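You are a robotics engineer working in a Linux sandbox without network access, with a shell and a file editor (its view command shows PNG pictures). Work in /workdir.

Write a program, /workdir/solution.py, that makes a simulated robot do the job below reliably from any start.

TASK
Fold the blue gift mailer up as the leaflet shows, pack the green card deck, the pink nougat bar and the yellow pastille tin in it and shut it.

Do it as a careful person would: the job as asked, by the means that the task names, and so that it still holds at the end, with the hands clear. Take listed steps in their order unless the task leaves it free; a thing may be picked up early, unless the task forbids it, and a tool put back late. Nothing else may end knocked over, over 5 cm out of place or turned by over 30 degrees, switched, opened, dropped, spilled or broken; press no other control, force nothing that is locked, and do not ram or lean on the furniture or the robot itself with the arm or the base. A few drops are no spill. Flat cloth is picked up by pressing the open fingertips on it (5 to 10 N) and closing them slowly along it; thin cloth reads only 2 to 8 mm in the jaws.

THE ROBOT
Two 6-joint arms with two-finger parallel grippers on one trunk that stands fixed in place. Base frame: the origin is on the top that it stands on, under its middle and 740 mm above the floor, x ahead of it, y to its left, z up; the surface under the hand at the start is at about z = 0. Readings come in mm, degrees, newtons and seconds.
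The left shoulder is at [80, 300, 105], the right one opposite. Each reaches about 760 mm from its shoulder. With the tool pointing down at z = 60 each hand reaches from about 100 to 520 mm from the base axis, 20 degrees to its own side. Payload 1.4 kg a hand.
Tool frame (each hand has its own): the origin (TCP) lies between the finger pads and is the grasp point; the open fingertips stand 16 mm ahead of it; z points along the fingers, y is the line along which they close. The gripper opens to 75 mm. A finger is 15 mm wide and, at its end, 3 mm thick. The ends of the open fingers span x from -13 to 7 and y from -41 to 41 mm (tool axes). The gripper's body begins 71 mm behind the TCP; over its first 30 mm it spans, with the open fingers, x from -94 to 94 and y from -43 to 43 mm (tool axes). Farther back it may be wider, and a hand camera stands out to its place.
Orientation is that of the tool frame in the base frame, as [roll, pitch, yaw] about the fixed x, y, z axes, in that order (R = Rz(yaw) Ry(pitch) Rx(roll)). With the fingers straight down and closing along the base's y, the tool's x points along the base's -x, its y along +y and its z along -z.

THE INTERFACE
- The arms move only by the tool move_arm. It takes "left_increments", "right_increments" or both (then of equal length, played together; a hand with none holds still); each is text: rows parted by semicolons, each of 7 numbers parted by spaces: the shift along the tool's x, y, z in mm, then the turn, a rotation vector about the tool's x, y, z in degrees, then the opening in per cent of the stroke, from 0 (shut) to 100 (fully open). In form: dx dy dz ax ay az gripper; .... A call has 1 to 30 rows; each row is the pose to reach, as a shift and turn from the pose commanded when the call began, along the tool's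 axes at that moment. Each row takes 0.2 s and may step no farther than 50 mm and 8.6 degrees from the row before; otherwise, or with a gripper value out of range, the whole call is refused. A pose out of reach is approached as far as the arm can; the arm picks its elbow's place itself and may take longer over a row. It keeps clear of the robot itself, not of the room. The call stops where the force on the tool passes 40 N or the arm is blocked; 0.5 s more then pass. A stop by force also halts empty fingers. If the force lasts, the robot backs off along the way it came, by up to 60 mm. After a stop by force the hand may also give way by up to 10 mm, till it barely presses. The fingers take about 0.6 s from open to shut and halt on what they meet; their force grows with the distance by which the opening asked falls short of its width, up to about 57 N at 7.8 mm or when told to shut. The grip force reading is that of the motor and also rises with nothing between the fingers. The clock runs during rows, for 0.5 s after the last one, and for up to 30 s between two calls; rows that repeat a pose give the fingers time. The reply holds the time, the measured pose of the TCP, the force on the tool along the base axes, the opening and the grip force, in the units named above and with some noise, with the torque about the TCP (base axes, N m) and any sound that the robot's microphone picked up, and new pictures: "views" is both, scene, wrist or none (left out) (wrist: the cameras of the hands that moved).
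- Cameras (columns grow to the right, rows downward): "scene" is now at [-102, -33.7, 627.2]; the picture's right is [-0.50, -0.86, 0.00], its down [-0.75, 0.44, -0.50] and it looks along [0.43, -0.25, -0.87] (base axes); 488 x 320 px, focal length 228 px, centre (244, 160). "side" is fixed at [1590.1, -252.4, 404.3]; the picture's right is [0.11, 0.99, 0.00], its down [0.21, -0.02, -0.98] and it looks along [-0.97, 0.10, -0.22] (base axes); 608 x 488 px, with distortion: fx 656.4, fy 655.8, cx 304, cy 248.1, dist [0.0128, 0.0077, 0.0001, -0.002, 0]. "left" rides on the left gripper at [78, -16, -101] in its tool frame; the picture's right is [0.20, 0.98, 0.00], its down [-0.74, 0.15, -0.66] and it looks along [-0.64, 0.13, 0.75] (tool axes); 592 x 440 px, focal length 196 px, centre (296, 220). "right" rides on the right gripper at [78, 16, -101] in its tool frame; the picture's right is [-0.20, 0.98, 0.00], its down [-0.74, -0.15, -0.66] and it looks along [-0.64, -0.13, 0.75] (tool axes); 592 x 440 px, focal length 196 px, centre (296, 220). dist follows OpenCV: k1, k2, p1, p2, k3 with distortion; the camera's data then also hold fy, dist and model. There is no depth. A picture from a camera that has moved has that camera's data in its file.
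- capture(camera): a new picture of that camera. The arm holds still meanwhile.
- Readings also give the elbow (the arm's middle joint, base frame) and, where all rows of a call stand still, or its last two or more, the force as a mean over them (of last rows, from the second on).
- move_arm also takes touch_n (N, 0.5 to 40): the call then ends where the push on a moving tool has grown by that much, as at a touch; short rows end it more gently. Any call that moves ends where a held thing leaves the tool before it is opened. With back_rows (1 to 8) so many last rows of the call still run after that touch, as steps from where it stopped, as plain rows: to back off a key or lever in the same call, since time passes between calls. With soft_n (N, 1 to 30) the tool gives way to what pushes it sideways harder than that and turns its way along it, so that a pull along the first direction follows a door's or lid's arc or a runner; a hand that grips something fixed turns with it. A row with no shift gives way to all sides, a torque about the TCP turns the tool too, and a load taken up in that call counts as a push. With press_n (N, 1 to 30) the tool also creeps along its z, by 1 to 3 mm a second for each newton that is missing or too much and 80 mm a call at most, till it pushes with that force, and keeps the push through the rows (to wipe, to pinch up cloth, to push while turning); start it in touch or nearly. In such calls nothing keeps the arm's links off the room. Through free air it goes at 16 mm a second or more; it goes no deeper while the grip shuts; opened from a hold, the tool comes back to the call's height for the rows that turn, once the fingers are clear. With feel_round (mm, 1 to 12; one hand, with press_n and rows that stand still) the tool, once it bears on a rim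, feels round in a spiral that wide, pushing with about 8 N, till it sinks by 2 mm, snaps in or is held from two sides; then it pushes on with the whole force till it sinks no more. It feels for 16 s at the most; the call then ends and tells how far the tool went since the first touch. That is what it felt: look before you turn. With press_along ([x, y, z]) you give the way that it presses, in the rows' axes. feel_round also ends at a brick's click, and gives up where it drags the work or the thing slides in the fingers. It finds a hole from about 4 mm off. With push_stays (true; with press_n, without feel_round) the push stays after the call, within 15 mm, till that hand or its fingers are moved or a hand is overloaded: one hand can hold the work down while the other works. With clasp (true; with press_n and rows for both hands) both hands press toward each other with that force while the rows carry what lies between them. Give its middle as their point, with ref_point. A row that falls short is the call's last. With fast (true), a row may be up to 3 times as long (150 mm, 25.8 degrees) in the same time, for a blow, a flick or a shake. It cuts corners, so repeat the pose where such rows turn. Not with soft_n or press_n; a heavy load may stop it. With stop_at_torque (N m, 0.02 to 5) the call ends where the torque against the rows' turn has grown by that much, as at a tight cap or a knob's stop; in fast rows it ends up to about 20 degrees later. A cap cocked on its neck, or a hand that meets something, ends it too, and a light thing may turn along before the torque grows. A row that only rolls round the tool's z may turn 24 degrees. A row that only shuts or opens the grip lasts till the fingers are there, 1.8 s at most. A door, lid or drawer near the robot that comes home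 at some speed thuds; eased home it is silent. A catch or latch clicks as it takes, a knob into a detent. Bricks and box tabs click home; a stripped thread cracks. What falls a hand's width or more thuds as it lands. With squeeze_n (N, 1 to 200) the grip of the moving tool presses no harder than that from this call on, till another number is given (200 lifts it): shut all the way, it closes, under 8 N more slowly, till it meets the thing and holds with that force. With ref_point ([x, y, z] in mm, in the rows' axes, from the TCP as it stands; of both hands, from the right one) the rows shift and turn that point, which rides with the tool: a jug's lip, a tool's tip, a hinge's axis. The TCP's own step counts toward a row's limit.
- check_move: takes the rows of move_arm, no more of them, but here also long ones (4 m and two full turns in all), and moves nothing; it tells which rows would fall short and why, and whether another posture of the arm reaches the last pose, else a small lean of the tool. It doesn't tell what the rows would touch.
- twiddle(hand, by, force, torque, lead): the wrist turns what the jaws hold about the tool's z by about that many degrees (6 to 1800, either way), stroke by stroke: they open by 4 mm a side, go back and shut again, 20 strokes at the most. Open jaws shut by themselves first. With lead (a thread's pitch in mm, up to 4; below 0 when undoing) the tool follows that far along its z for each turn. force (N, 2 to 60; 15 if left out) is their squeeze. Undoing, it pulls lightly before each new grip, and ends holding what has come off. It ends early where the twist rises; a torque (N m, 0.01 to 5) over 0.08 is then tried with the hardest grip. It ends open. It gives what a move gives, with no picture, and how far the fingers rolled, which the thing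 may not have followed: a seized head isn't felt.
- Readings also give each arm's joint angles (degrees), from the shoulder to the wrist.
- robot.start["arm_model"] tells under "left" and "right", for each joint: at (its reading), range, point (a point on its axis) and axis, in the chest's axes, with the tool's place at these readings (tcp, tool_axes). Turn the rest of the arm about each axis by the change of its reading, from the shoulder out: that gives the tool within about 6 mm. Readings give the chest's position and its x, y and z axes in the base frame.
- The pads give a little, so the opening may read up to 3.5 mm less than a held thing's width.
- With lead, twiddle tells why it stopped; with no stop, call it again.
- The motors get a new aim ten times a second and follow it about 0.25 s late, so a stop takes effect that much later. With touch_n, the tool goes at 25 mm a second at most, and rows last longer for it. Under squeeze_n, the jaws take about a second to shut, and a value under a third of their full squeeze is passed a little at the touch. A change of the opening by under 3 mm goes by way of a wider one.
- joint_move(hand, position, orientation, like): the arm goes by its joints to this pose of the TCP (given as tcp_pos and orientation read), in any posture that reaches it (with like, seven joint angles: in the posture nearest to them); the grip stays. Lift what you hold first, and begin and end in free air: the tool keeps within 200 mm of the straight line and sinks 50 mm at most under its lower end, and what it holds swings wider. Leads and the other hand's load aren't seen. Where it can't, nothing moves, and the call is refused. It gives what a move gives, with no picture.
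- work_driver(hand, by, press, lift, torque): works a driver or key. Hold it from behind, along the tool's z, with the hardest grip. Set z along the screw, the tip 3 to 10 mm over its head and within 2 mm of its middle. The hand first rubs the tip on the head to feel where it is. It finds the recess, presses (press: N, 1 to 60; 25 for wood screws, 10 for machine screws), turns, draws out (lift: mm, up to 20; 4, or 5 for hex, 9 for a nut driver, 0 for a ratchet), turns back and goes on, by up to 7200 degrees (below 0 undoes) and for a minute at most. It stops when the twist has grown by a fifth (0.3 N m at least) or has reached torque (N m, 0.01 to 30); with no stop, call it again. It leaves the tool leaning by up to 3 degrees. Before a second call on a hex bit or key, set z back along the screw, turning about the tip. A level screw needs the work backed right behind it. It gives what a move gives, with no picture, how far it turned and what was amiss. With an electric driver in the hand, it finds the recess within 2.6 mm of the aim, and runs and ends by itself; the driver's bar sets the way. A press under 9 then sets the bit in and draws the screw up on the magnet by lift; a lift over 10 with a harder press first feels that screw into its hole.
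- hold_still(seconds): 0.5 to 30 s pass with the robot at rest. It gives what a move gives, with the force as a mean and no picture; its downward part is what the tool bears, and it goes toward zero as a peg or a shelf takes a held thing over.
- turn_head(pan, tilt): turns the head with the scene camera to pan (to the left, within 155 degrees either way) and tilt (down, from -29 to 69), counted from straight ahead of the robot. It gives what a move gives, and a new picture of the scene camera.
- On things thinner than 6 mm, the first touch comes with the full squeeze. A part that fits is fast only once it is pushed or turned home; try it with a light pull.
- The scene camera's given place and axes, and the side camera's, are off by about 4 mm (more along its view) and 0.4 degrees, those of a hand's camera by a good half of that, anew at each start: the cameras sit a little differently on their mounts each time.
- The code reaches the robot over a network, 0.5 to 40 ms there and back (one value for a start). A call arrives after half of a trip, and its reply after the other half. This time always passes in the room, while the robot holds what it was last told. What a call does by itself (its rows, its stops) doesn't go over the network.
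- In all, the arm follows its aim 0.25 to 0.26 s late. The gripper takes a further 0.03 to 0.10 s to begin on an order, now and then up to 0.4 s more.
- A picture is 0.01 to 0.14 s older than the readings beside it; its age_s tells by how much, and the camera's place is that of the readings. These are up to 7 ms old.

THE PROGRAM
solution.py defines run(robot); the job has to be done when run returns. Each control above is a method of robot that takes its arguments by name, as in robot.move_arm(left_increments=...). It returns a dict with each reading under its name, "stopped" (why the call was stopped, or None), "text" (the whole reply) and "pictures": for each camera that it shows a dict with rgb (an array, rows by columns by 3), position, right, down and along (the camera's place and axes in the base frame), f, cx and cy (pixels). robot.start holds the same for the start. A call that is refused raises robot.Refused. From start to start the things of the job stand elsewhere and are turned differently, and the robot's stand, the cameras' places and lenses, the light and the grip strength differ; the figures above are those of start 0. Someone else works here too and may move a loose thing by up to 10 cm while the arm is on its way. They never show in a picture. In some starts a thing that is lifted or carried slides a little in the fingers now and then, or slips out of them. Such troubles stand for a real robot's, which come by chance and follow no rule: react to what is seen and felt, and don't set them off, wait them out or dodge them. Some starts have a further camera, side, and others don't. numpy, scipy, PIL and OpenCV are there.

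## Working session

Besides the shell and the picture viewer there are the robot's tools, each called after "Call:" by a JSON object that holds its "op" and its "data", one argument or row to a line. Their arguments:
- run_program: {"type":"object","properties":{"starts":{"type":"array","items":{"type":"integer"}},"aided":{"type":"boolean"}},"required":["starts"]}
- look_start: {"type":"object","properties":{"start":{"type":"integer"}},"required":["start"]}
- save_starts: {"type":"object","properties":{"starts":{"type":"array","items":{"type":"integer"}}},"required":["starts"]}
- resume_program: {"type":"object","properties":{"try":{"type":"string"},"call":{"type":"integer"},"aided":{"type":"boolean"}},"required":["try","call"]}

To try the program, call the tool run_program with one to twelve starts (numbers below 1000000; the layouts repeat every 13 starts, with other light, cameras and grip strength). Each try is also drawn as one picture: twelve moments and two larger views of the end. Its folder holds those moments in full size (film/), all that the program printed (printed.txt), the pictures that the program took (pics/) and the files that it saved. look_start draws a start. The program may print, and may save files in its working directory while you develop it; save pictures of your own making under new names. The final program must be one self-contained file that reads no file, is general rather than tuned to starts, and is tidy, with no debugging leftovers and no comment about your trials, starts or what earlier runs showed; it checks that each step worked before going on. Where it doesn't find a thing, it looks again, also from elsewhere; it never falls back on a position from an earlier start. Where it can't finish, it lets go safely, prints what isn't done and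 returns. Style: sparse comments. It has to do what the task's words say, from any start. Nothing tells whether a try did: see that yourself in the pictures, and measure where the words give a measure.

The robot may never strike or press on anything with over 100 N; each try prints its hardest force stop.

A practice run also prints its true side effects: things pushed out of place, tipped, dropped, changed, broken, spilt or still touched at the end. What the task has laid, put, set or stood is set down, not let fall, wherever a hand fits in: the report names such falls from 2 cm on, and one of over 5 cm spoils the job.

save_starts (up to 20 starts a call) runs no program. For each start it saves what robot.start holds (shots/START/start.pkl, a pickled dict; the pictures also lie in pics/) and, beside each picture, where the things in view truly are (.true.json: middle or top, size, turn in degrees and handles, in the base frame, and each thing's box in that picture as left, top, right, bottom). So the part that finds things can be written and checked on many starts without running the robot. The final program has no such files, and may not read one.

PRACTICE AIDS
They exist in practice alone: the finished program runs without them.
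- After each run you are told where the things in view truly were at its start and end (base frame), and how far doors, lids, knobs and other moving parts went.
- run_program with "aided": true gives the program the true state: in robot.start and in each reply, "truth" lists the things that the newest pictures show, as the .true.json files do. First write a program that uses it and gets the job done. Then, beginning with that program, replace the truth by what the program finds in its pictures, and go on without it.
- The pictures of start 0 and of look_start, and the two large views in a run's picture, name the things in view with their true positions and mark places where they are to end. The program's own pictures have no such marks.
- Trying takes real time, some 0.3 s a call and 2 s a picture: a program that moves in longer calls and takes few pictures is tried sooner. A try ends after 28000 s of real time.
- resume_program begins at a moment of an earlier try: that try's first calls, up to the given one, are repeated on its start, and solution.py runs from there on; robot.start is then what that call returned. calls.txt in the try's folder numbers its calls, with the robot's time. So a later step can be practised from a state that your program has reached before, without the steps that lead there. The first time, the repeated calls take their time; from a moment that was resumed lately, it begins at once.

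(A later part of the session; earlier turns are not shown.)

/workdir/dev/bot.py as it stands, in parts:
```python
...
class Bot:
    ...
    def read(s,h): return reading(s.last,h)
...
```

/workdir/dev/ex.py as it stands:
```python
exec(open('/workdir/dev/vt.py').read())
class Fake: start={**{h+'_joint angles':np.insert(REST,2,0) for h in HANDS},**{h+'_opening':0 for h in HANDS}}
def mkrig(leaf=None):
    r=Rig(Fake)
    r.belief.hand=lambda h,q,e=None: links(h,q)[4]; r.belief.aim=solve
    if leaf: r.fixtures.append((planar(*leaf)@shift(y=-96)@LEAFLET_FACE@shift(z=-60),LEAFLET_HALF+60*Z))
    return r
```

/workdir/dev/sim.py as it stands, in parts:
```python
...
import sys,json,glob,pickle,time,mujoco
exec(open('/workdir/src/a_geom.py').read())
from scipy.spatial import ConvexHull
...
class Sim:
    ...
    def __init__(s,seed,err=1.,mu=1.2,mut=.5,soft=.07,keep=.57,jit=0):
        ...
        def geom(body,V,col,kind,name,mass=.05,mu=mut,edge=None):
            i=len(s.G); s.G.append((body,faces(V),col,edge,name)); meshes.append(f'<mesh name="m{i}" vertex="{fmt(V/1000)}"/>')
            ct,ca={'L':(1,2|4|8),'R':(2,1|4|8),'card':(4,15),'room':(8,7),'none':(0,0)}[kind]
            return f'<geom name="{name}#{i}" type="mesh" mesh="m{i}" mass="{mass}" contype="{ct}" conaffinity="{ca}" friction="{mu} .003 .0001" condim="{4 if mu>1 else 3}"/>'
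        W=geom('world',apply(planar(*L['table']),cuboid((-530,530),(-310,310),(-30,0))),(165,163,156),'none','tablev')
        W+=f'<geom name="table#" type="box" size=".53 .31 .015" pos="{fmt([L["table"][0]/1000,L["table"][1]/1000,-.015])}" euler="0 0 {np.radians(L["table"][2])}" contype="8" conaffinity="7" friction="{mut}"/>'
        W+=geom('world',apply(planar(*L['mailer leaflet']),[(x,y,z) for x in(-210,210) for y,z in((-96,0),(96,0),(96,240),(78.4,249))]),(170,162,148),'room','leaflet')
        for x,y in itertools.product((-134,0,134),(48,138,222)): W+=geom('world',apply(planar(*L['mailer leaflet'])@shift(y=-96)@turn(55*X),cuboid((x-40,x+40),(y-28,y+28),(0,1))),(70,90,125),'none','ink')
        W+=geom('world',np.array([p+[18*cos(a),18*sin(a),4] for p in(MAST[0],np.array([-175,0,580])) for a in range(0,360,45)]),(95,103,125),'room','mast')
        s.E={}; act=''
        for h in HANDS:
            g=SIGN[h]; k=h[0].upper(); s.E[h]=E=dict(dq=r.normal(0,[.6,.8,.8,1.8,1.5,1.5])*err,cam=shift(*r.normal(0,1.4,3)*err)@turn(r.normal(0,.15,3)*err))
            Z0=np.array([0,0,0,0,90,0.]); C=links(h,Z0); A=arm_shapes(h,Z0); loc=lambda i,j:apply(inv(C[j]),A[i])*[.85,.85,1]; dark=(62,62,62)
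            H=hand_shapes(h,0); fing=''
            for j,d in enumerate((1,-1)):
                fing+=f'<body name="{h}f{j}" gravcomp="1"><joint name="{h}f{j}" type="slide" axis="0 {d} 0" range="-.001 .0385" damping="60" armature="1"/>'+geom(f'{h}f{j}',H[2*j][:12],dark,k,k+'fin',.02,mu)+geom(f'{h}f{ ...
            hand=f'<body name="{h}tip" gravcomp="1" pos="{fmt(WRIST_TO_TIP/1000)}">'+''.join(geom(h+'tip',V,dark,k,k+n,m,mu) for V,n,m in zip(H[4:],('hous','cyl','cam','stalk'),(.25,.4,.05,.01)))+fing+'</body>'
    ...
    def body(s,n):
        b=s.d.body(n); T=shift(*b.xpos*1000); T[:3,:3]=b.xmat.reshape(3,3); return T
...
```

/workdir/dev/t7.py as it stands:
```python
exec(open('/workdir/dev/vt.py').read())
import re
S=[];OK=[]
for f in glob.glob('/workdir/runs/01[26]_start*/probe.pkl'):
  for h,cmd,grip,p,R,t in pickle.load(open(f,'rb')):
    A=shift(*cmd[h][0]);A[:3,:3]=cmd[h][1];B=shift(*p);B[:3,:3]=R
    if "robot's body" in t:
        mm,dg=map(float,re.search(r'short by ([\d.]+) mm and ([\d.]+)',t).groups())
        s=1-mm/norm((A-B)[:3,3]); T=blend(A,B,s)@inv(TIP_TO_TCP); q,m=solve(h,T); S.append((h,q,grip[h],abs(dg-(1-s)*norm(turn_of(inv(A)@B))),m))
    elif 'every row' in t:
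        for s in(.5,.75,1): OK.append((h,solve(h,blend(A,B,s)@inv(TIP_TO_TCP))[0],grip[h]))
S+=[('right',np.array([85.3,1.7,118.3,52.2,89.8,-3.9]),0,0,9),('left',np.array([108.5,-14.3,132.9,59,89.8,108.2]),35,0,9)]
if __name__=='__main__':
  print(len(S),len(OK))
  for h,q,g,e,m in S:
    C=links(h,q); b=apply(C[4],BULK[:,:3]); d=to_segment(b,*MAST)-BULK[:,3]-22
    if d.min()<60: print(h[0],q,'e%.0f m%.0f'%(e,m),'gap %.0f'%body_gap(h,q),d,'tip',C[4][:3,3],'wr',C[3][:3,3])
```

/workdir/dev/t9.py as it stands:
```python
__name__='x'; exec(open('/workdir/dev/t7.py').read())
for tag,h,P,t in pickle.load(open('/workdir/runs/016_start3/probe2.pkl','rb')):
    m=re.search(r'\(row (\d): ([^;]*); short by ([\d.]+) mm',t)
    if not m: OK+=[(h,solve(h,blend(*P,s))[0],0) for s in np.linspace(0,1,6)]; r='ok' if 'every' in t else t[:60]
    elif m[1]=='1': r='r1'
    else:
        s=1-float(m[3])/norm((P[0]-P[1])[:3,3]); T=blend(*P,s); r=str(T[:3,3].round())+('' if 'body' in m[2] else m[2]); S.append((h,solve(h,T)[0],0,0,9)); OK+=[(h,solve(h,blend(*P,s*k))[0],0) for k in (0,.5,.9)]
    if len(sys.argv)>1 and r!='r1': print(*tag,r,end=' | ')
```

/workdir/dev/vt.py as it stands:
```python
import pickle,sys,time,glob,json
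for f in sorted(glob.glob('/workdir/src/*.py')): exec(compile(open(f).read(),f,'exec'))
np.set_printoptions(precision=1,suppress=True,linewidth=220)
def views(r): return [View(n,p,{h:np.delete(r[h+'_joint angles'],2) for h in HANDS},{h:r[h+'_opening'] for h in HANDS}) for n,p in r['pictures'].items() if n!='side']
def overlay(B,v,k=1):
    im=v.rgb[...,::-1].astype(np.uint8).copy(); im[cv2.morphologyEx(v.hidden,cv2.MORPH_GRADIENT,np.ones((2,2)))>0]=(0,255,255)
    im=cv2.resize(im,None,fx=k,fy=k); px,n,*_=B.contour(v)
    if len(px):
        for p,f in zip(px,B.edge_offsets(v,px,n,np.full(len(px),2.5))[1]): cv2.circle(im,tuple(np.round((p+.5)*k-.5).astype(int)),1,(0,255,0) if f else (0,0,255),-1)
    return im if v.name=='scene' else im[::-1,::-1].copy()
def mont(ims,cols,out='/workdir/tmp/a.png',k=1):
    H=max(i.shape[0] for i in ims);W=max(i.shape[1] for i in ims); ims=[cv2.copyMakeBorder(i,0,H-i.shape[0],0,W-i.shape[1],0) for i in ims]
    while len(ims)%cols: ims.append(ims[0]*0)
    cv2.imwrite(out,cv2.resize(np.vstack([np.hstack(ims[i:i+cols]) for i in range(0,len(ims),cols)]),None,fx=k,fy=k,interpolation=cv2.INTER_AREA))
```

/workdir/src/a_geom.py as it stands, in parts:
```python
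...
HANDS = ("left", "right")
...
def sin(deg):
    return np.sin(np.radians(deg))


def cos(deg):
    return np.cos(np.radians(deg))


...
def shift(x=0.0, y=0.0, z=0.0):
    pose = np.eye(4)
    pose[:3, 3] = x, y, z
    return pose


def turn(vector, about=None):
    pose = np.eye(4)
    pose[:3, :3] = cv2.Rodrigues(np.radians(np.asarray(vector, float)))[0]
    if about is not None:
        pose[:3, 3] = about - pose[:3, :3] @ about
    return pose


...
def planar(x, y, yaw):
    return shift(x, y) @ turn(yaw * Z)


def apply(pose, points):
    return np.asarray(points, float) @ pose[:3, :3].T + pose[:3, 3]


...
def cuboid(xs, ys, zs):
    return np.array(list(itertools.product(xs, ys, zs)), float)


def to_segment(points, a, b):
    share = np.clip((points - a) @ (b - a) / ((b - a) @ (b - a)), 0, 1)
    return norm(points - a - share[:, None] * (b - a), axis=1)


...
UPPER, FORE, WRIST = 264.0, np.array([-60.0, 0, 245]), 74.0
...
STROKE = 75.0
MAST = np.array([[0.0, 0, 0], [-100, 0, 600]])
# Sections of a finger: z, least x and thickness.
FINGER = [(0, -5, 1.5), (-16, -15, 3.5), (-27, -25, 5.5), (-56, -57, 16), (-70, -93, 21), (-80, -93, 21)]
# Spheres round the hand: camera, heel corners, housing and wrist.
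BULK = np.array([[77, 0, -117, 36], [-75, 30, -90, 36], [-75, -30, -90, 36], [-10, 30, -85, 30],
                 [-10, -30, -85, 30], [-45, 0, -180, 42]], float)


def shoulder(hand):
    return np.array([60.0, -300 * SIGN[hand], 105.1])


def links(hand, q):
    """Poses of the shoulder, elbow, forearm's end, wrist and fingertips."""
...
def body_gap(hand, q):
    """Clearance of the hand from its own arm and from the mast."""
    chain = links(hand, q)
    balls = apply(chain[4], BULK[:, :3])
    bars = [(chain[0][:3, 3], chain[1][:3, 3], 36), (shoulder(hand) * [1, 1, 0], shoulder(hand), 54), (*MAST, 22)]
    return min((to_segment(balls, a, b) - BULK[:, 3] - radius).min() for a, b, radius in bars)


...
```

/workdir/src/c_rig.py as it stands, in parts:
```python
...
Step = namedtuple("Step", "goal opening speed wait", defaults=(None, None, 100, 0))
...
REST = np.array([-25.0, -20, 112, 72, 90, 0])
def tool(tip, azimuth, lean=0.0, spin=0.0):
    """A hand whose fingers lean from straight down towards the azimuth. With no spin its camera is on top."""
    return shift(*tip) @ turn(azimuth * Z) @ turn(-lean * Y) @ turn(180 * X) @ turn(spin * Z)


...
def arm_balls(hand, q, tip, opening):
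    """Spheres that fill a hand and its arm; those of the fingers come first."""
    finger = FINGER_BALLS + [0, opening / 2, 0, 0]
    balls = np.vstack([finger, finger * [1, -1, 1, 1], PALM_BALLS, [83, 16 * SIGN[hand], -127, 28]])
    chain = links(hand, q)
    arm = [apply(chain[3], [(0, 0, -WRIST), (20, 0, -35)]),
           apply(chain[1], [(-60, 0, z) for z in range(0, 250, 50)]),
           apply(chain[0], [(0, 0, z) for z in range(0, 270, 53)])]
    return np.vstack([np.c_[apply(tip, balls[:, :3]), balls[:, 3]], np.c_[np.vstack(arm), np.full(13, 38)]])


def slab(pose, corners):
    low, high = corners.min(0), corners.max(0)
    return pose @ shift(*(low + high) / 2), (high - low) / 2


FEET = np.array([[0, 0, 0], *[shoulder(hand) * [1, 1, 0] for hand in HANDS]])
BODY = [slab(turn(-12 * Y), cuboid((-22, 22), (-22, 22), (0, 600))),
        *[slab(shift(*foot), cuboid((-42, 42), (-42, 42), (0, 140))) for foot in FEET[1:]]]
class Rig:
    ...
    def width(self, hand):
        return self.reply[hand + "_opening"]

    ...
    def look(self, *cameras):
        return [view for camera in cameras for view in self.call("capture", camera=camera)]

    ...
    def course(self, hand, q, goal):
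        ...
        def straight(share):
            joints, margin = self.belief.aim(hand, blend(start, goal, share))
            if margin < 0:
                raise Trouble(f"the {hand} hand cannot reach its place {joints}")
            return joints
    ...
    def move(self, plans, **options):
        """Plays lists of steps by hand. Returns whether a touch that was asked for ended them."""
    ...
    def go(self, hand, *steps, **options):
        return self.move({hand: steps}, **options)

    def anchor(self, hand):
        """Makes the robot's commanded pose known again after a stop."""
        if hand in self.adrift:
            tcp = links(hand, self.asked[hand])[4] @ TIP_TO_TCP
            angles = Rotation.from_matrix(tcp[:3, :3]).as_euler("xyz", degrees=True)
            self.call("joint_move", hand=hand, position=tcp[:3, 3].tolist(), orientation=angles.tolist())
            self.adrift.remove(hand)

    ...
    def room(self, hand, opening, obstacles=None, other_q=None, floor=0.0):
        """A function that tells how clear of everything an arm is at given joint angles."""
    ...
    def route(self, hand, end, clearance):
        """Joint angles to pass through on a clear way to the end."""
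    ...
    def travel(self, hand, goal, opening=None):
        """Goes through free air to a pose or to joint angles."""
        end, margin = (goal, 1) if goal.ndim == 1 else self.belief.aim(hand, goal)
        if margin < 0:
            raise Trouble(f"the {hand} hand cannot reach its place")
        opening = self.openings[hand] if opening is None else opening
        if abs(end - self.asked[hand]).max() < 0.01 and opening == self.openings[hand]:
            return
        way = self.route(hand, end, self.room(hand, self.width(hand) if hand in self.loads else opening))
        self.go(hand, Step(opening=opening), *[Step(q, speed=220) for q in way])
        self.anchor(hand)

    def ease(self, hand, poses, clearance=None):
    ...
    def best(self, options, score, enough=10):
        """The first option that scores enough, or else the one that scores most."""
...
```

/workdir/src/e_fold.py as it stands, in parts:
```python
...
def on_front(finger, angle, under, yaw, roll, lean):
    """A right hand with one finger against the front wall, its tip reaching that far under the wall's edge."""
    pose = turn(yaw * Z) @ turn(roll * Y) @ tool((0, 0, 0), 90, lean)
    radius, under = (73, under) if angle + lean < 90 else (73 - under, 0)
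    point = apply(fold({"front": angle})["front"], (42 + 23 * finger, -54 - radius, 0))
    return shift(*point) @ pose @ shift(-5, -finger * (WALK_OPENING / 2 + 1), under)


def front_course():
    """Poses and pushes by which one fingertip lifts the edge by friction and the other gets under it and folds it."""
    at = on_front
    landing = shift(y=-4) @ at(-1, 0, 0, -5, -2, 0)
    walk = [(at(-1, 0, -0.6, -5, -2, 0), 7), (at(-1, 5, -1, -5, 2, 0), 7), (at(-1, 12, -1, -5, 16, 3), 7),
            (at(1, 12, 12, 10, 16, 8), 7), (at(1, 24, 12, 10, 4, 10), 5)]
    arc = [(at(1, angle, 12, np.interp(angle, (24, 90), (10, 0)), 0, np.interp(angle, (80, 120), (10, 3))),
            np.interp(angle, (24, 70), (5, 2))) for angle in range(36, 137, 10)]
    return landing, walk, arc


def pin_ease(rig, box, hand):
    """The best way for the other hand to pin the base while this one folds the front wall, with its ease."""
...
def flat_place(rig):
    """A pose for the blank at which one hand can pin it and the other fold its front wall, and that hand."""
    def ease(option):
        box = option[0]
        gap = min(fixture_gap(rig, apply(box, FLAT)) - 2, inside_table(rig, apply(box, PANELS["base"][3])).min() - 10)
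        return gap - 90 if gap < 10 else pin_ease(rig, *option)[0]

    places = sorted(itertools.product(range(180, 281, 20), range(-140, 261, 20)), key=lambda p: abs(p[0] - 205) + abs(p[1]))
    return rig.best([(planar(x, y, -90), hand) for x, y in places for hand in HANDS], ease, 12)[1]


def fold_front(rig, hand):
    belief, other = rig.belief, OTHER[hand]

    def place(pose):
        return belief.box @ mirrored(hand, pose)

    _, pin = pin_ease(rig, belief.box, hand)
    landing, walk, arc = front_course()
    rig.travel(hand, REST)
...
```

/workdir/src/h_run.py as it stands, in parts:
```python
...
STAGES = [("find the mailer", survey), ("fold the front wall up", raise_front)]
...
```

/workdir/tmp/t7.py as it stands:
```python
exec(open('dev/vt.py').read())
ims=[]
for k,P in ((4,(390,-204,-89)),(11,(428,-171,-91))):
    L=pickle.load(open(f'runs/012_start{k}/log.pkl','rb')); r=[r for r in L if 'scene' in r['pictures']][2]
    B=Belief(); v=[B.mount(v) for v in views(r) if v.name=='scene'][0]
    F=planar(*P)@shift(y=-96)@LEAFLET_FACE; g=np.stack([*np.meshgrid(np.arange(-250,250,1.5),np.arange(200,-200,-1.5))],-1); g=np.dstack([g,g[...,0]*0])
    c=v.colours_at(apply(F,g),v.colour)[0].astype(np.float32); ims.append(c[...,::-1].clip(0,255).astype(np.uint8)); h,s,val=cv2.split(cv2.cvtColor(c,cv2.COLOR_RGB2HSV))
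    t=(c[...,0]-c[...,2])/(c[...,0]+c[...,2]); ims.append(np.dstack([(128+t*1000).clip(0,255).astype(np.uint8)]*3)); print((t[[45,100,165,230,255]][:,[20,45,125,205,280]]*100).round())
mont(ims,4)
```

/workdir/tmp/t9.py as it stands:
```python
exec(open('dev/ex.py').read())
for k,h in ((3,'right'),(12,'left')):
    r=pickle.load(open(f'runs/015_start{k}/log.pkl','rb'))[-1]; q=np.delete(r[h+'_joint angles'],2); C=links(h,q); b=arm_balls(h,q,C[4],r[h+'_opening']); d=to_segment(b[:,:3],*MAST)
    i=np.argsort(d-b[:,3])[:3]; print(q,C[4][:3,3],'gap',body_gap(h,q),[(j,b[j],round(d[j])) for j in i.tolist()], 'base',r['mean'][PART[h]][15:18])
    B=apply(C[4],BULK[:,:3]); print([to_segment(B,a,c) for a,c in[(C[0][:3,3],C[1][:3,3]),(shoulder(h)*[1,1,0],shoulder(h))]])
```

View /workdir/tmp/a.png

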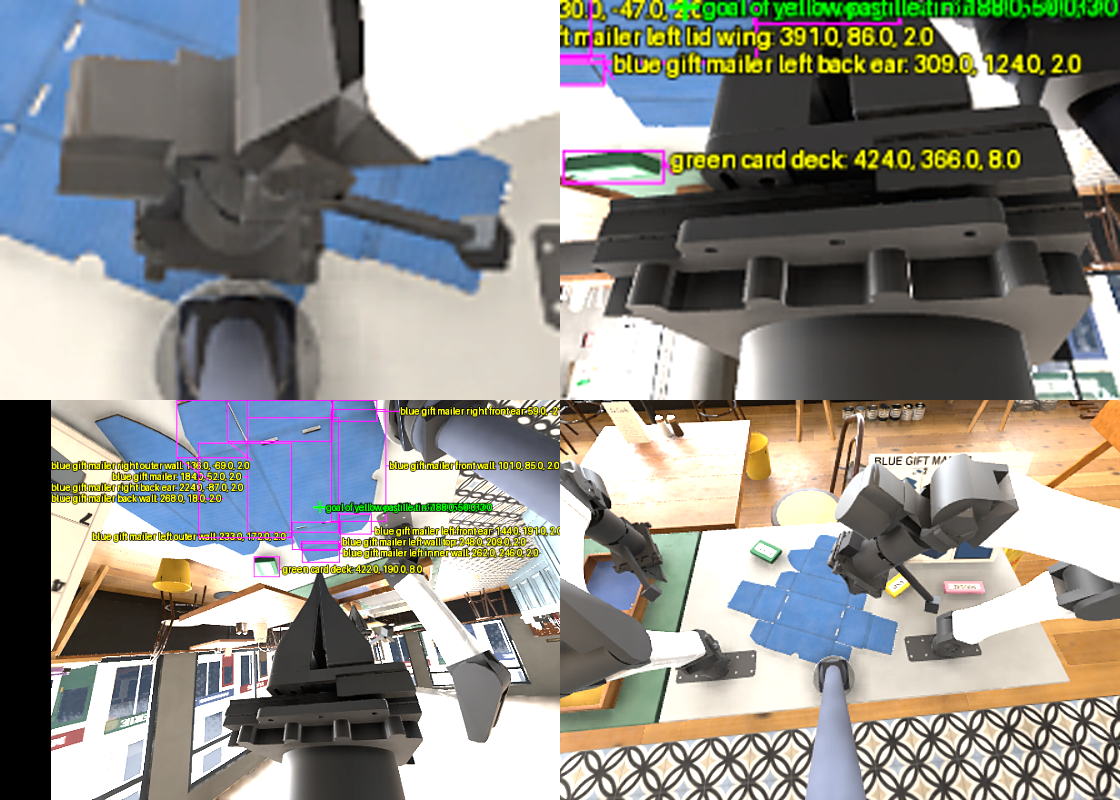

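```bash
cd /workdir && cat > dev/t8.py <<'E'
__name__='x'; exec(open('/workdir/dev/t9.py').read())
from scipy.optimize import least_squares
def balls(h,q,g):
    B=arm_balls(h,q,links(h,q)[4],g*.75)[:-11]; B[-1]=[*apply(links(h,q)[3],[55,0,0]),38]; return B
def parts(h,q,g):
    B=balls(h,q,g); C=links(h,q); P=B[:,:3]
    D=np.array([to_segment(P,np.array([30,0,0.]),np.array([-182,0,600.]))-21,to_segment(P,0*Z,80*Z)-36,to_segment(P,0*Z,16*Z)-58,to_segment(P,C[0][:3,3],C[1][:3,3]),to_segment(P,shoulder(h)*[1,1,0],shoulder(h))])-B[:,3]
    return D.min(1),D.argmin(1)
A=np.array([parts(*s[:3])[0] for s in S]); I=np.array([parts(*s[:3])[1] for s in S]); O=np.array([parts(*s)[0] for s in OK])
for a,i,s in zip(A,I,S):
    if a[:3].min()>10: print(a.round(),i[3:],s[2]//1,'%.0f'%body_gap(*s[:2]),end=' | ')
print(); print(np.sort(O,0)[[0,3,10,30]])
E
python dev/t8.py
```

```text
[181. 168. 174.  37.  52.] [39 39] 99.0 -5 | [190. 176. 175.  31.  47.] [39 39] 99.0 -20 | [180. 173. 160.  37.  56.] [39 39] 99.0 -1 | [148. 135. 129.  36.  52.] [39 39] 99.0 -10 | [143. 131. 123.  37.  55.] [39 39] 99.0 -3 | [140. 131. 140.  57.  76.] [18 18] 99.0 16 | [ 98. 110. 131.  51.  71.] [19 19] 99.0 18 | [113. 132. 129.  51.  70.] [19 19] 99.0 17 | [164. 180. 169.  51.  65.] [41 41] 99.0 10 | [253. 248. 247.  22.  68.] [39 39] 99.0 -25 | [139. 145. 166.  52.  70.] [18 18] 99.0 17 | [ 92. 108. 107.  50.  69.] [20 20] 99.0 13 | [142. 128. 125.  30.  59.] [39 39] 99.0 4 | [154. 143. 155.  54.  74.] [8 8] 99.0 18 | [ 17.  10.  34.  90. 106.] [39 39] 99.0 6 | [140. 150. 152.  47.  62.] [7 7] 99.0 13 | [ 82.  84. 107.  56.  75.] [7 7] 99.0 20 | [115. 126. 136.  42.  56.] [39 39] 99.0 5 | [102.  97. 100.  38.  50.] [39 39] 99.0 3 | [164. 153. 146.  37.  54.] [39 39] 100.0 -3 | [178. 166. 160.  38.  56.]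 [39 39] 100.0 -1 | [119. 105. 107.  39.  57.] [39 39] 100.0 -3 | [153. 141. 133.  36.  55.] [39 39] 100.0 -8 | [150. 136. 133.  37.  53.] [39 39] 100.0 -7 | [147. 150. 170.  50.  68.] [13 12] 100.0 26 | [191. 190. 178.  45.  68.] [41 41] 100.0 10 | [131. 141. 158.  53.  57.] [41 41] 100.0 18 | [188. 175. 165.  50.  68.] [20 20] 100.0 15 | [183. 176. 188.  53.  72.] [18 18] 100.0 21 | [85. 78. 94. 38. 66.] [39 39] 100.0 12 | [58. 53. 64. 41. 66.] [39 39] 100.0 15 | [108.  95. 102.  58.  77.] [7 7] 100.0 28 | [56. 46. 58. 69. 87.] [7 7] 100.0 36 | [104.  96. 111.  45.  59.] [41 41] 100.0 14 | [ 30.  26.  49. 119. 147.] [39 39] 100.0 21 | [163. 154. 143.  35.  63.] [39 39] 100.0 -6 | [172. 159. 159.  36.  61.] [39 39] 100.0 -0 | [156. 142. 140.  39.  56.] [39 39] 100.0 -3 | [153. 142. 136.  38.  53.] [39 39] 100.0 -3 | [ 24.  23.  44. 129. 148.] [18 11] 100.0 10 | [142. 128. 126.  48.  64.] [18 18] 100.0 -17 | [159. 145. 145.  37.  57.] [39 39] 100.0 -0 | [148. 152. 171.  54.  70.] [18 18] 100.0 15 | [95. 85. 78. 28. 41.] [41 41] 100.0 1 | [221. 209. 201.  49.  70.] [39 18] 100.0 -6 | [218. 210. 212.  55.  70.] [18 18] 100.0 15 | [141. 132. 140.  56.  75.] [18 18] 100.0 15 | [183. 186. 202.  57.  70.] [18 18] 100.0 11 | [129. 115. 120.  24.  73.] [39 39] 100.0 -24 | [158. 148. 160.  52.  71.] [18 18] 100.0 19 | [ 10.  11.  40.  96. 135.] [39 39] 100.0 1 | [ 11.  55.  77. 157. 219.] [39 39] 100.0 -0 | [130. 127. 132.  41.  55.] [41 41] 100.0 3 | [ 32.  27.  32. 111. 139.] [39 39] 0 21 | [ 38.  37.  42. 113. 148.] [41 41] 35 26 | [ 10.  31.  43. 138. 184.] [41 41] 0 -7 | [ 11.  46.  71. 149. 207.] [41 33] 0 -12 | [ 10.  23.  32. 126. 159.] [41 41] 0 -11 | [52. 39. 52. 36. 56.] [39 39] 0 4 | [14. 21. 50. 66. 86.] [39 39] 0 0 | [ 37.  25.  29.  98. 122.] [41 41] 0 18 | [ 37.  41.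  36. 112. 143.] [41 41] 0 19 | [ 37.  50.  58. 133. 175.] [41 33] 0 21 | 
[[-12.5  -2.7  -5.4  25.2  42. ]
 [-12.3  -2.   -0.4  30.5  50.1]
 [ -9.8   0.2   2.6  37.   58. ]
 [ -1.2   4.1  11.5  43.7  64.9]]
```

```bash
cd /workdir && cat > dev/p1.py <<'E'


def probing(rig):
    rig.move({hand: [Step(np.r_[rig.asked[hand][0], REST[1:]], 75, 200), Step(REST, speed=200)] for hand in HANDS})
    for hand in HANDS: rig.anchor(hand)
    rig.travel('left',tool((260,70,60),-90,10,180),0)
    rig.travel('right',tool((260,-90,70),90,45,180),75); n=0
    for spin,o in((180,0),(180,75),(225,0),(270,0)):
        rig.go('left',Step(tool((260,70,60),-90,10,spin),o,wait=1)); v,=rig.look('right'); n+=1
        im=v.rgb[...,::-1].astype(np.uint8).copy(); cv2.imwrite(f'g{n}.png',im)
STAGES[:]=[('probe',probing)]
E
./rs 11 0 0 x='"dev/p1.py"'; cat tmp/s11/out.txt | head; ./mk 0 0 x=dev/p1.py; rm -f g?.png
```

```text
failed
== 0 probe
FAILED ['run:65', 'probing:9', 'go:146', 'move:126', 'rows:98', 'straight:120'] Trouble('the left hand cannot reach its place [  52.7   -4.3  120.6   55.8   84.  -119.4]')
end box [0. 0. 0.] t0 l[132.6   8.3  -0.9] r[ -35.1 -171.1   -6.7] {'deck': ([435.0, 529.0, 8.0], 139.0, 0), 'bar': ([271.0, -62.0, 8.0], -112.0, 0), 'tin': ([122.0, -116.0, 8.0], 124.0, 0)} ['[-62.   0. 293.   0.]', '[ 60. 300.  70.   0.]', '[  60. -300.   70.    0.]'] t20.3 {}
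```

```bash
cd /workdir && sed -i 's/((180,0),(180,75),(225,0),(270,0))/((180,0),(180,75),(135,0),(90,0))/' dev/p1.py; ./rs 11 0 0 x='"dev/p1.py"'; cat tmp/s11/out.txt | head -3; ./mk 0 0 x=dev/p1.py; rm -f g?.png
```

```text
== 0 probe
== done 0 call 13 t24 cpu4
ALL DONE
```

Call:
{"op": "run_program", "data": {
  "starts": [12],
  "aided": true
}}

```text
start 12: the program ran to its end; ended at 24 s after 13 calls; force stops 0; side effects: none; picture: runs/017_start12/film.png
truly, at the start (base frame, mm): blue gift mailer middle [407.0, -212.0, 2.0], turned 111.0 degrees; green card deck middle [445.0, -538.0, 8.0], turned -100.0 degrees; blue gift mailer inside top [403.0, -213.0, 3.0], turned 111.0 degrees; pink nougat bar middle [96.0, -104.0, 8.0], turned -167.0 degrees; yellow pastille tin middle [235.0, 76.0, 8.0], turned 101.0 degrees; blue gift mailer left back ear middle [365.0, -350.0, 2.0], turned to 0.0 degrees (shut 90.0, open 0.0); blue gift mailer left outer wall middle [454.0, -333.0, 2.0], turned to -0.0 degrees (shut 90.0, open 0.0); blue gift mailer back wall middle [322.0, -245.0, 2.0], turned to -0.0 degrees (shut 90.0, open 0.0); blue gift mailer left wall top middle [468.0, -370.0, 2.0], turned to 0.0 degrees (shut 90.0, open 0.0); blue gift mailer left front ear middle [531.0, -286.0, 2.0], turned to -0.0 degrees (shut 90.0, open 0.0); blue gift mailer left inner wall middle [482.0, -407.0, 2.0], turned to 0.0 degrees (shut 90.0, open 0.0); blue gift mailer left lid wing middle [279.0, -378.0, 2.0], turned to 0.0 degrees (shut 90.0, open 0.0); blue gift mailer front wall middle [491.0, -179.0, 2.0], turned to -0.0 degrees (shut 90.0, open 0.0); blue gift mailer lid middle [239.0, -277.0, 2.0], turned to -0.0 degrees (shut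 90.0, open 0.0); blue gift mailer right back ear middle [282.0, -138.0, 2.0], turned to 0.0 degrees (shut 90.0, open 0.0); blue gift mailer right outer wall middle [360.0, -91.0, 2.0], turned to -0.0 degrees (shut 90.0, open 0.0)
truly, at the end (base frame, mm): blue gift mailer middle [407.0, -212.0, 2.0], turned 111.0 degrees; green card deck middle [445.0, -538.0, 8.0], turned -100.0 degrees; blue gift mailer inside top [403.0, -213.0, 3.0], turned 111.0 degrees; pink nougat bar middle [96.0, -104.0, 8.0], turned -167.0 degrees; yellow pastille tin middle [235.0, 76.0, 8.0], turned 101.0 degrees; blue gift mailer right back ear middle [282.0, -138.0, 2.0], turned to 0.0 degrees (shut 90.0, open 0.0); blue gift mailer right wall top middle [345.0, -53.0, 2.0], turned to 0.0 degrees (shut 90.0, open 0.0); blue gift mailer right lid wing middle [201.0, -175.0, 2.0], turned to 0.0 degrees (shut 90.0, open 0.0); blue gift mailer right outer wall middle [360.0, -91.0, 2.0], turned to -0.0 degrees (shut 90.0, open 0.0); blue gift mailer right inner wall middle [331.0, -17.0, 2.0], turned to 0.0 degrees (shut 90.0, open 0.0); blue gift mailer back wall middle [322.0, -245.0, 2.0], turned to -0.0 degrees (shut 90.0, open 0.0); blue gift mailer lid middle [239.0, -277.0, 2.0], turned to -0.0 degrees (shut 90.0, open 0.0); blue gift mailer right front ear middle [449.0, -73.0, 2.0], turned to -0.0 degrees (shut 90.0, open 0.0); blue gift mailer tuck flap middle [160.0, -308.0, 2.0], turned to -0.0 degrees (shut 90.0, open 0.0); blue gift mailer front wall middle [491.0, -179.0, 2.0], turned to -0.0 degrees (shut 90.0, open 0.0); blue gift mailer left back ear middle [365.0, -350.0, 2.0], turned to 0.0 degrees (shut 90.0, open 0.0)
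truly, parts that move: blue gift mailer left back ear turns from 90 (shut) to 0 (open) degrees: 0 at the start, 0 to 0 on the way, 0 at the end; blue gift mailer left outer wall turns from 90 (shut) to 0 (open) degrees: -0 at the start, -0 to -0 on the way, -0 at the end; blue gift mailer back wall turns from 90 (shut) to 0 (open) degrees: -0 at the start, -0 to -0 on the way, -0 at the end; blue gift mailer left wall top turns from 90 (shut) to 0 (open) degrees: 0 at the start, 0 to 0 on the way, 0 at the end; blue gift mailer left front ear turns from 90 (shut) to 0 (open) degrees: -0 at the start, -0 to -0 on the way, -0 at the end; blue gift mailer left inner wall turns from 90 (shut) to 0 (open) degrees: 0 at the start, 0 to 0 on the way, 0 at the end; blue gift mailer left lid wing turns from 90 (shut) to 0 (open) degrees: 0 at the start, 0 to 0 on the way, 0 at the end; blue gift mailer front wall turns from 90 (shut) to 0 (open) degrees: -0 at the start, -0 to -0 on the way, -0 at the end
```

```bash
cd /workdir && rm -f tmp/a.png; python - <<'E'
import cv2,numpy as np
I=[cv2.imread(f'/workdir/runs/017_start12/g{i}.png')[::-1,::-1] for i in(1,2,3,4)]
I=[cv2.resize(i[60:340,120:470],None,fx=1.5,fy=1.5,interpolation=cv2.INTER_CUBIC) for i in I]
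cv2.imwrite('/workdir/tmp/a.png',np.vstack([np.hstack(I[:2]),np.hstack(I[2:])]))
E
```

```text
(no output)
```

View /workdir/tmp/a.png

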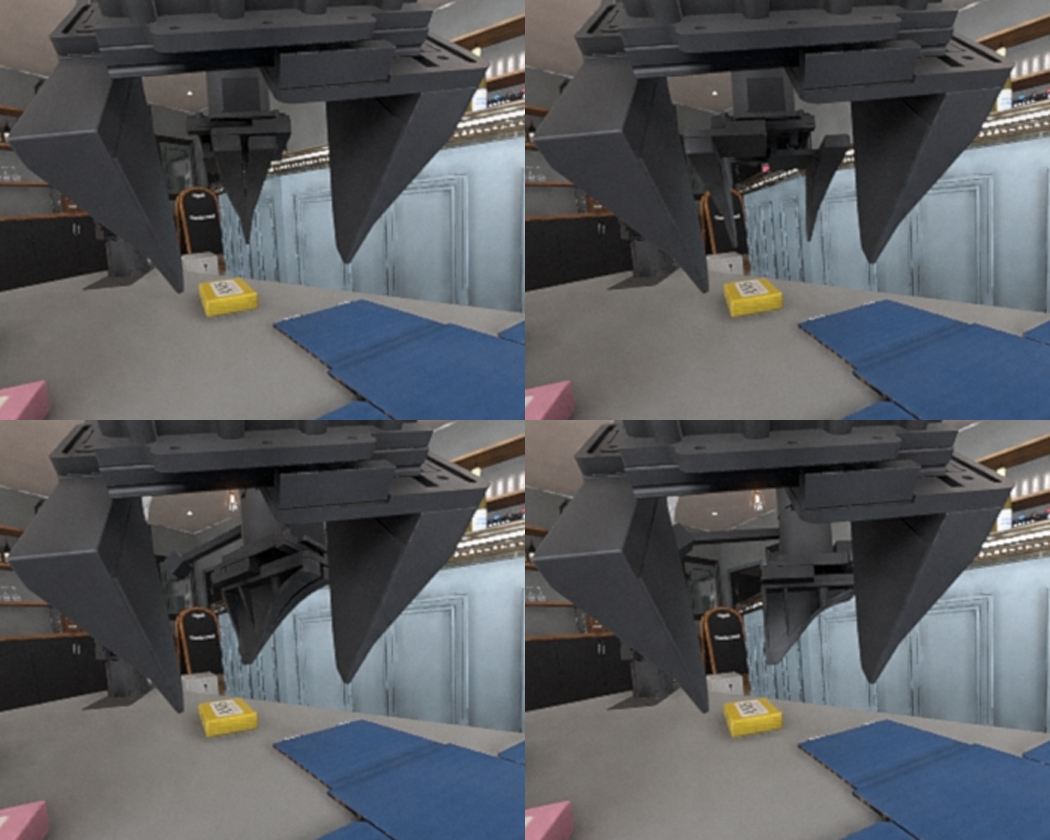

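```bash
cd /workdir && python - <<'E'
import re
p='src/a_geom.py'; s=open(p).read()
s=s.replace("MAST = np.array([[0.0, 0, 0], [-100, 0, 600]])\n","MAST = [(30 * X, 600 * Z - 182 * X, 21), (0 * Z, 80 * Z, 36)]\n")
s=s.replace("""# Spheres round the hand: camera, heel corners, housing and wrist.
BULK = np.array([[77, 0, -117, 36], [-75, 30, -90, 36], [-75, -30, -90, 36], [-10, 30, -85, 30],
                 [-10, -30, -85, 30], [-45, 0, -180, 42]], float)
""","""# Spheres round the camera, the wrist and the housing, which the robot keeps off its own body.
BULK = np.array([(77, 0, -117, 38), (-45, 0, -180, 42)]
                + [(x, s * y, -86, 32) for x, y in ((-75, 34), (-45, 48), (-10, 32)) for s in (1, -1)], float)
""")
s=s.replace("(shoulder(hand) * [1, 1, 0], shoulder(hand), 54), (*MAST, 22)]","(shoulder(hand) * [1, 1, 0], shoulder(hand), 54), *MAST]")
open(p,'w').write(s)
p='src/c_rig.py'; s=open(p).read()
s=s.replace("apply(chain[3], [(0, 0, -WRIST), (20, 0, -35)])","apply(chain[3], [(0, 0, -WRIST), (20, 0, -35), (48, 0, 0)])").replace("np.full(13, 38)","np.full(14, 38)")
s=s.replace("BODY = [slab(turn(-12 * Y), cuboid((-22, 22), (-22, 22), (0, 600))),","BODY = [slab(shift(30) @ turn(-19.5 * Y), cuboid((-15, 15), (-15, 15), (0, 640))),\n        slab(np.eye(4), cuboid((-42, 42), (-42, 42), (0, 50))),")
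s=s.replace('cannot reach its place {joints}"','cannot reach its place"')
s=s.replace("""        way = self.route(hand, end, self.room(hand, self.width(hand) if hand in self.loads else opening))
        self.go(hand, Step(opening=opening), *[Step(q, speed=220) for q in way])
        self.anchor(hand)
""","""        clearance = self.room(hand, self.width(hand) if hand in self.loads else opening)
        for spare in (2, 1, 0):
            way = self.route(hand, end, clearance)
            try:
                self.go(hand, Step(opening=opening), *[Step(q, speed=220) for q in way])
                return self.anchor(hand)
            except Trouble:
                if not spare:
                    raise
""")
open(p,'w').write(s)
p='dev/sim.py'; s=open(p).read()
s=s.replace("for p in(MAST[0],np.array([-175,0,580]))","for p in(20*X,np.array([-175,0,580]))").replace("18*cos(a),18*sin(a)","14*cos(a),14*sin(a)")
open(p,'w').write(s)
E
cat > /tmp/f1.py <<'E'
exec(open('/workdir/dev/ex.py').read())
r=mkrig()
ys=range(-160,261,20); print('    ',*['%4d'%y for y in ys])
for x in range(160,321,20): print(x,*['%4d'%max(-9,pin_ease(r,planar(x,y,-90),'right')[0]) for y in ys])
E
python /tmp/f1.py
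```

```text
     -160 -140 -120 -100  -80  -60  -40  -20    0   20   40   60   80  100  120  140  160  180  200  220  240  260
160   -9   -9   -9    4   16   -9   -9   -9   -9   -9   -9   -9   -9   -9   -9   -9   -9   -9    2   -9   -9   -9
180   -9   -9   -9   -9    9   -9   -9   -9   -9   -9   -9   -9   -9   -9   -9   -9   -9   -9    2    0   -9   -9
200   -9   -9   -9   -9    5   -9   -9   -9   -9   -9   -9   -9   -9   -9   -9   -9   -9   -9    7    2   -9   -9
220   -9   -9   -9   -9    2    0   -9   -9   -9   -9   -9   -9   -9   -9   -9   -9   -9    6   17    4   -9   -9
240   -9   -9   -9   -9   -9   -9   -9   -9   -9   -9   -9   -9   -9   -9   -9   -9   -9   21   16    1   -9   -9
260   -9   -9   -9   -9   -9   -9   -9   -9   -9   -9   -9   -9   -9   -9   -9   -9    6   22   13   -9   -9   -9
280   -9   -9   -9   -9   -9   -9   -9   -9   -9   -9   -9   -9   -9   -9    9   13   16   18    9   -9   -9   -9
300   -9   -9   -9   -9   -9   -9   -9   -9   -9   -9   -9   -9    2    5    7    9   11   13    4   -9   -9   -9
320   -9   -9   -9   -9   -9   -9   -9   -9   -9   -9   -9   -9   -9    0    2    5    7    9   -9   -9   -9   -9
```

```bash
cd /workdir && cat > /tmp/f1.py <<'E'
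exec(open('/workdir/dev/ex.py').read())
r=mkrig()
ys=range(-160,261,20); print('    ',*['%3d'%(y/10) for y in ys])
for yaw in(-135,-120,-105,-75,-60,-45,-30):
  print(yaw)
  for x in range(160,301,20): print(x,'',*['%3s'%(lambda e:'.' if e<5 else int(e))(pin_ease(r,planar(x,y,yaw),'right')[0]) for y in ys])
E
time python /tmp/f1.py
```

```text
     -16 -14 -12 -10  -8  -6  -4  -2   0   2   4   6   8  10  12  14  16  18  20  22  24  26
-135
160    .   .   .   .   .   .   .   .   .   .   .   .   .   .   .   .   .   .   .   .   .   .
180    .   .   .   .   .   .   .   .   .   .   6  10   .   .   .   .   .   .   .   .   .   .
200    .   .   .   .   .   .   .   .   .   .   8  12   .   .   .   .   .   .   .   .   .   .
220    .   .   .   .   .   .   .   .   .   .  15  13   .   .   .   .   .   .   .   .   .   .
240    .   .   .   .   .   .   .   .   .   8  20  13   .   .   .   .   .   .   .   .   .   .
260    .   .   .   .   .   .   .   .   .  22  20  13   .   .   .   .   .   .   .   .   .   .
280    .   .   .   .   .   .   .  10  22  22  19  13   .   .   .   .   .   .   .   .   .   .
300    .   .   .   .   .   .  13  18  17  20  19  11   .   .   .   .   .   .   .   .   .   .
-120
160    .   .   .   .   .   .   .   .   .   .   .   .   .   .   .   .   .   .   .   .   .   .
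180    .   .   .   .   .   .   .   .   .   .   .   .   .   .   6   .   .   .   .   .   .   .
200    .   .   .   .   .   .   .   .   .   .   .   .   .  11   7   .   .   .   .   .   .   .
220   14   .   .   .   .   .   .   .   .   .   .   .   .  15   8   .   .   .   .   .   .   .
240    9  12   .   .   .   .   .   .   .   .   .   .   9  16   8   .   .   .   .   .   .   .
260    .  10   .   .   .   .   .   .   .   .   .   .  22  17   8   .   .   .   .   .   .   .
280    .   .  10  15   .   .   .   .   .   .   .  22  22  16   7   .   .   .   .   .   .   .
300    .   .   .  10  18  10   5   .   .  10  14  22  22  16   5   .   .   .   .   .   .   .
-105
160    .  10   5   .   .   .   .   .   .   .   .   .   .   .   .   .   .   .   .   .   .   .
180    .  10   5   .   .   .   .   .   .   .   .   .   .   .   .   .   7   .   .   .   .   .
200    .   6   9   .   .   .   .   .   .   .   .   .   .   .   .   .  11   .   .   .   .   .
220    .   .  14   .   .   .   .   .   .   .   .   .   .   .   .   .  12   .   .   .   .   .
240    .   .  15   .   .   .   .   .   .   .   .   .   .   .   .  14  13   .   .   .   .   .
260    .   .  10  17   5   .   .   .   .   .   .   .   .   .  20  21  13   .   .   .   .   .
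280    .   .   .   9  14  12   .   .   .   .   .   .   .   5  21  21  12   .   .   .   .   .
300    .   .   .   .   7  13  17  17  14   .   5   9  13  16  22  21  11   .   .   .   .   .
-75
160    .   .   .   .   .   .   .   .   .   .   .   .   .   .   .   .   .   .   .   .   .   .
180    .   .   .   .   .   .   .   .   .   .   .   .   .   .   .   .   .   .   .   .   7   .
200    .   .   .   .   .   .   .   .   .   .   .   .   .   .   .   .   .   .   .   .   5   .
220    .   .   .   .   .   .   .   .   .   .   .   .   .   .   .   .   .   .   .   .   .   .
240    .   .   .   .   .   .   .   .   .   .   .   .   .   .   .   .   .   .   .   .   .   .
260    .   .   .   .   .   .   .   .   .   .   .   .   .   .   .   .   .   .   .   .   .   .
280    .   .   .   .   .   .   .   .   .   .   .   .   .   .   .   .   .   .   .   .   .   .
300    .   .   .   .   .   .   .   .   .   .   .   .   .   .   .   .   .   .   .   .   .   .
-60
160    .   .   .   .   .   .   .   .   .   .   .   .   .   .   .   .   .   .   .   .   .   .
180    .   .   .   .   .   .   .   .   .   .   .   .   .   .   .   .   .   .   .   .   .   .
200    .   .   .   .   .   .   .   .   .   .   .   .   .   .   .   .   .   .   .   .   .   .
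220    .   .   .   .   .   .   .   .   .   .   .   .   .   .   .   .   .   .   .   .   .   .
240    .   .   .   .   .   .   .   .   .   .   .   .   .   .   .   .   .   .   .   .   .   .
260    .   .   .   .   .   .   .   .   .   .   .   .   .   .   .   .   .   .   .   .   .   .
280    .   .   .   .   .   .   .   .   .   .   .   .   .   .   .   .   .   .   .   .   .   .
300    .   .   .   .   .   .   .   .   .   .   .   .   .   .   .   .   .   .   .   .   .   .
-45
160    .   .   .   .   .   .   .   .   .   .   .   .   .   .   .   .   .   .   .   .   .   .
180    .   .   .   .   .   .   .   .   .   .   .   .   .   .   .   .   .   .   .   .   .   .
200    .   .   .   .   .   .   .   .   .   .   .   .   .   .   .   .   .   .   .   .   .   .
220    .   .   .   .   .   .   .   .   .   .   .   .   .   .   .   .   .   .   .   .   .   .
240    .   .   .   .   .   .   .   .   .   .   .   .   .   .   .   .   .   .   .   .   .   .
260    .   .   .   .   .   .   .   .   .   .   .   .   .   .   .   .   .   .   .   .   .   .
280    .   .   .   .   .   .   .   .   .   .   .   .   .   .   .   .   .   .   .   .   .   .
300    .   .   .   .   .   .   .   .   .   .   .   .   .   .   .   .   .   .   .   .   .   .
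-30
160    .   .   .   .   .   .   .   .   .   .   .   .   .   .   .   .   .   .   .   .   .   .
180    .   .   .   .   .   .   .   .   .   .   .   .   .   .   .   .   .   .   .   .   .   .
200    .   .   .   .   .   .   .   .   .   .   .   .   .   .   .   .   .   .   .   .   .   .
220    .   .   .   .   .   .   .   .   .   .   .   .   .   .   .   .   .   .   .   .   .   .
240    .   .   .   .   .   .   .   .   .   .   .   .   .   .   .   .   .   .   .   .   .   .
260    .   .   .   .   .   .   .   .   .   .   .   .   .   .   .   .   .   .   .   .   .   .
280    .   .   .   .   .   .   .   .   .   .   .   .   .   .   .   .   .   .   .   .   .   .
300    .   .   .   .   .   .   .   .   .   .   .   .   .   .   .   .   .   .   .   .   .   .
real	0m6.832s
user	0m6.952s
sys	0m0.036s
```

```bash
cd /workdir && python - <<'E'
p='src/e_fold.py'; s=open(p).read()
a=s.index("    places = sorted(itertools.product(range(180, 281, 20)"); b=s.index("def fold_front")
s=s[:a]+"""    places = sorted(cuboid(range(180, 301, 20), range(-200, 201, 20), range(-120, -59, 15)),
                    key=lambda place: norm(place - [205, 0, -90]))
    return rig.best([(planar(*place), hand) for place in places for hand in HANDS], ease, 15)[1]


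"""+s[b:]
s=s.replace("    at = on_front\n","").replace("at(-1,","on_front(-1,").replace("at(1,","on_front(1,")
open(p,'w').write(s)
E
(./rs 3 & ./rs 12; wait); grep -h "flat_place\|FAILED\|done\|hits" tmp/s3/out.txt tmp/s12/out.txt; ./mk 0 1 moves=1
```

```text
== done 0 call 22 t42 cpu13
> flat_place call 22 t42
< flat_place ([ 200.  100.    0. -120.],right)
   hits {'Lfin-deck': 6}
   hits {'Lfin-deck': 10}
   hits {'Rfin-tin': 4}
   hits {'Rfin-tin': 12}
  hits {'Lfin-left inner': 28, 'Rfin-right wing': 33}
   hits {'Lfin-base': 32, 'Rfin-table': 9, 'Rfin-front': 9}
   hits {'Lfin-base': 25, 'Rfin-front': 10}
   hits {'Lfin-base': 25, 'Rfin-front': 9}
== done 1 call 69 t120 cpu18
== done 0 call 23 t39 cpu12
> flat_place call 23 t39
< flat_place ([280. -60.   0. -60.],left)
   hits {'Lfin-bar': 3}
   hits {'Lfin-bar': 29}
   hits {'Lfin-tin': 4}
   hits {'Lfin-tin': 22}
  hits {'Lfin-right wing': 30, 'Rfin-left inner': 25, 'Lfin-left wing': 37, 'Rfin-front': 28, 'Lfin-lid': 36, 'Lfin-left back ear': 31, 'Rfin-right front ear': 27, 'Lfin-left inner': 25, 'Rfin-right inner': 14}
   hits {'Rfin-base': 28, 'Lfin-table': 12, 'Lfin-front': 9}
   hits {'Lfin-front': 12, 'Rfin-base': 24}
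   hits {'Lfin-front': 12, 'Rfin-base': 23}
== done 1 call 108 t162 cpu33
```

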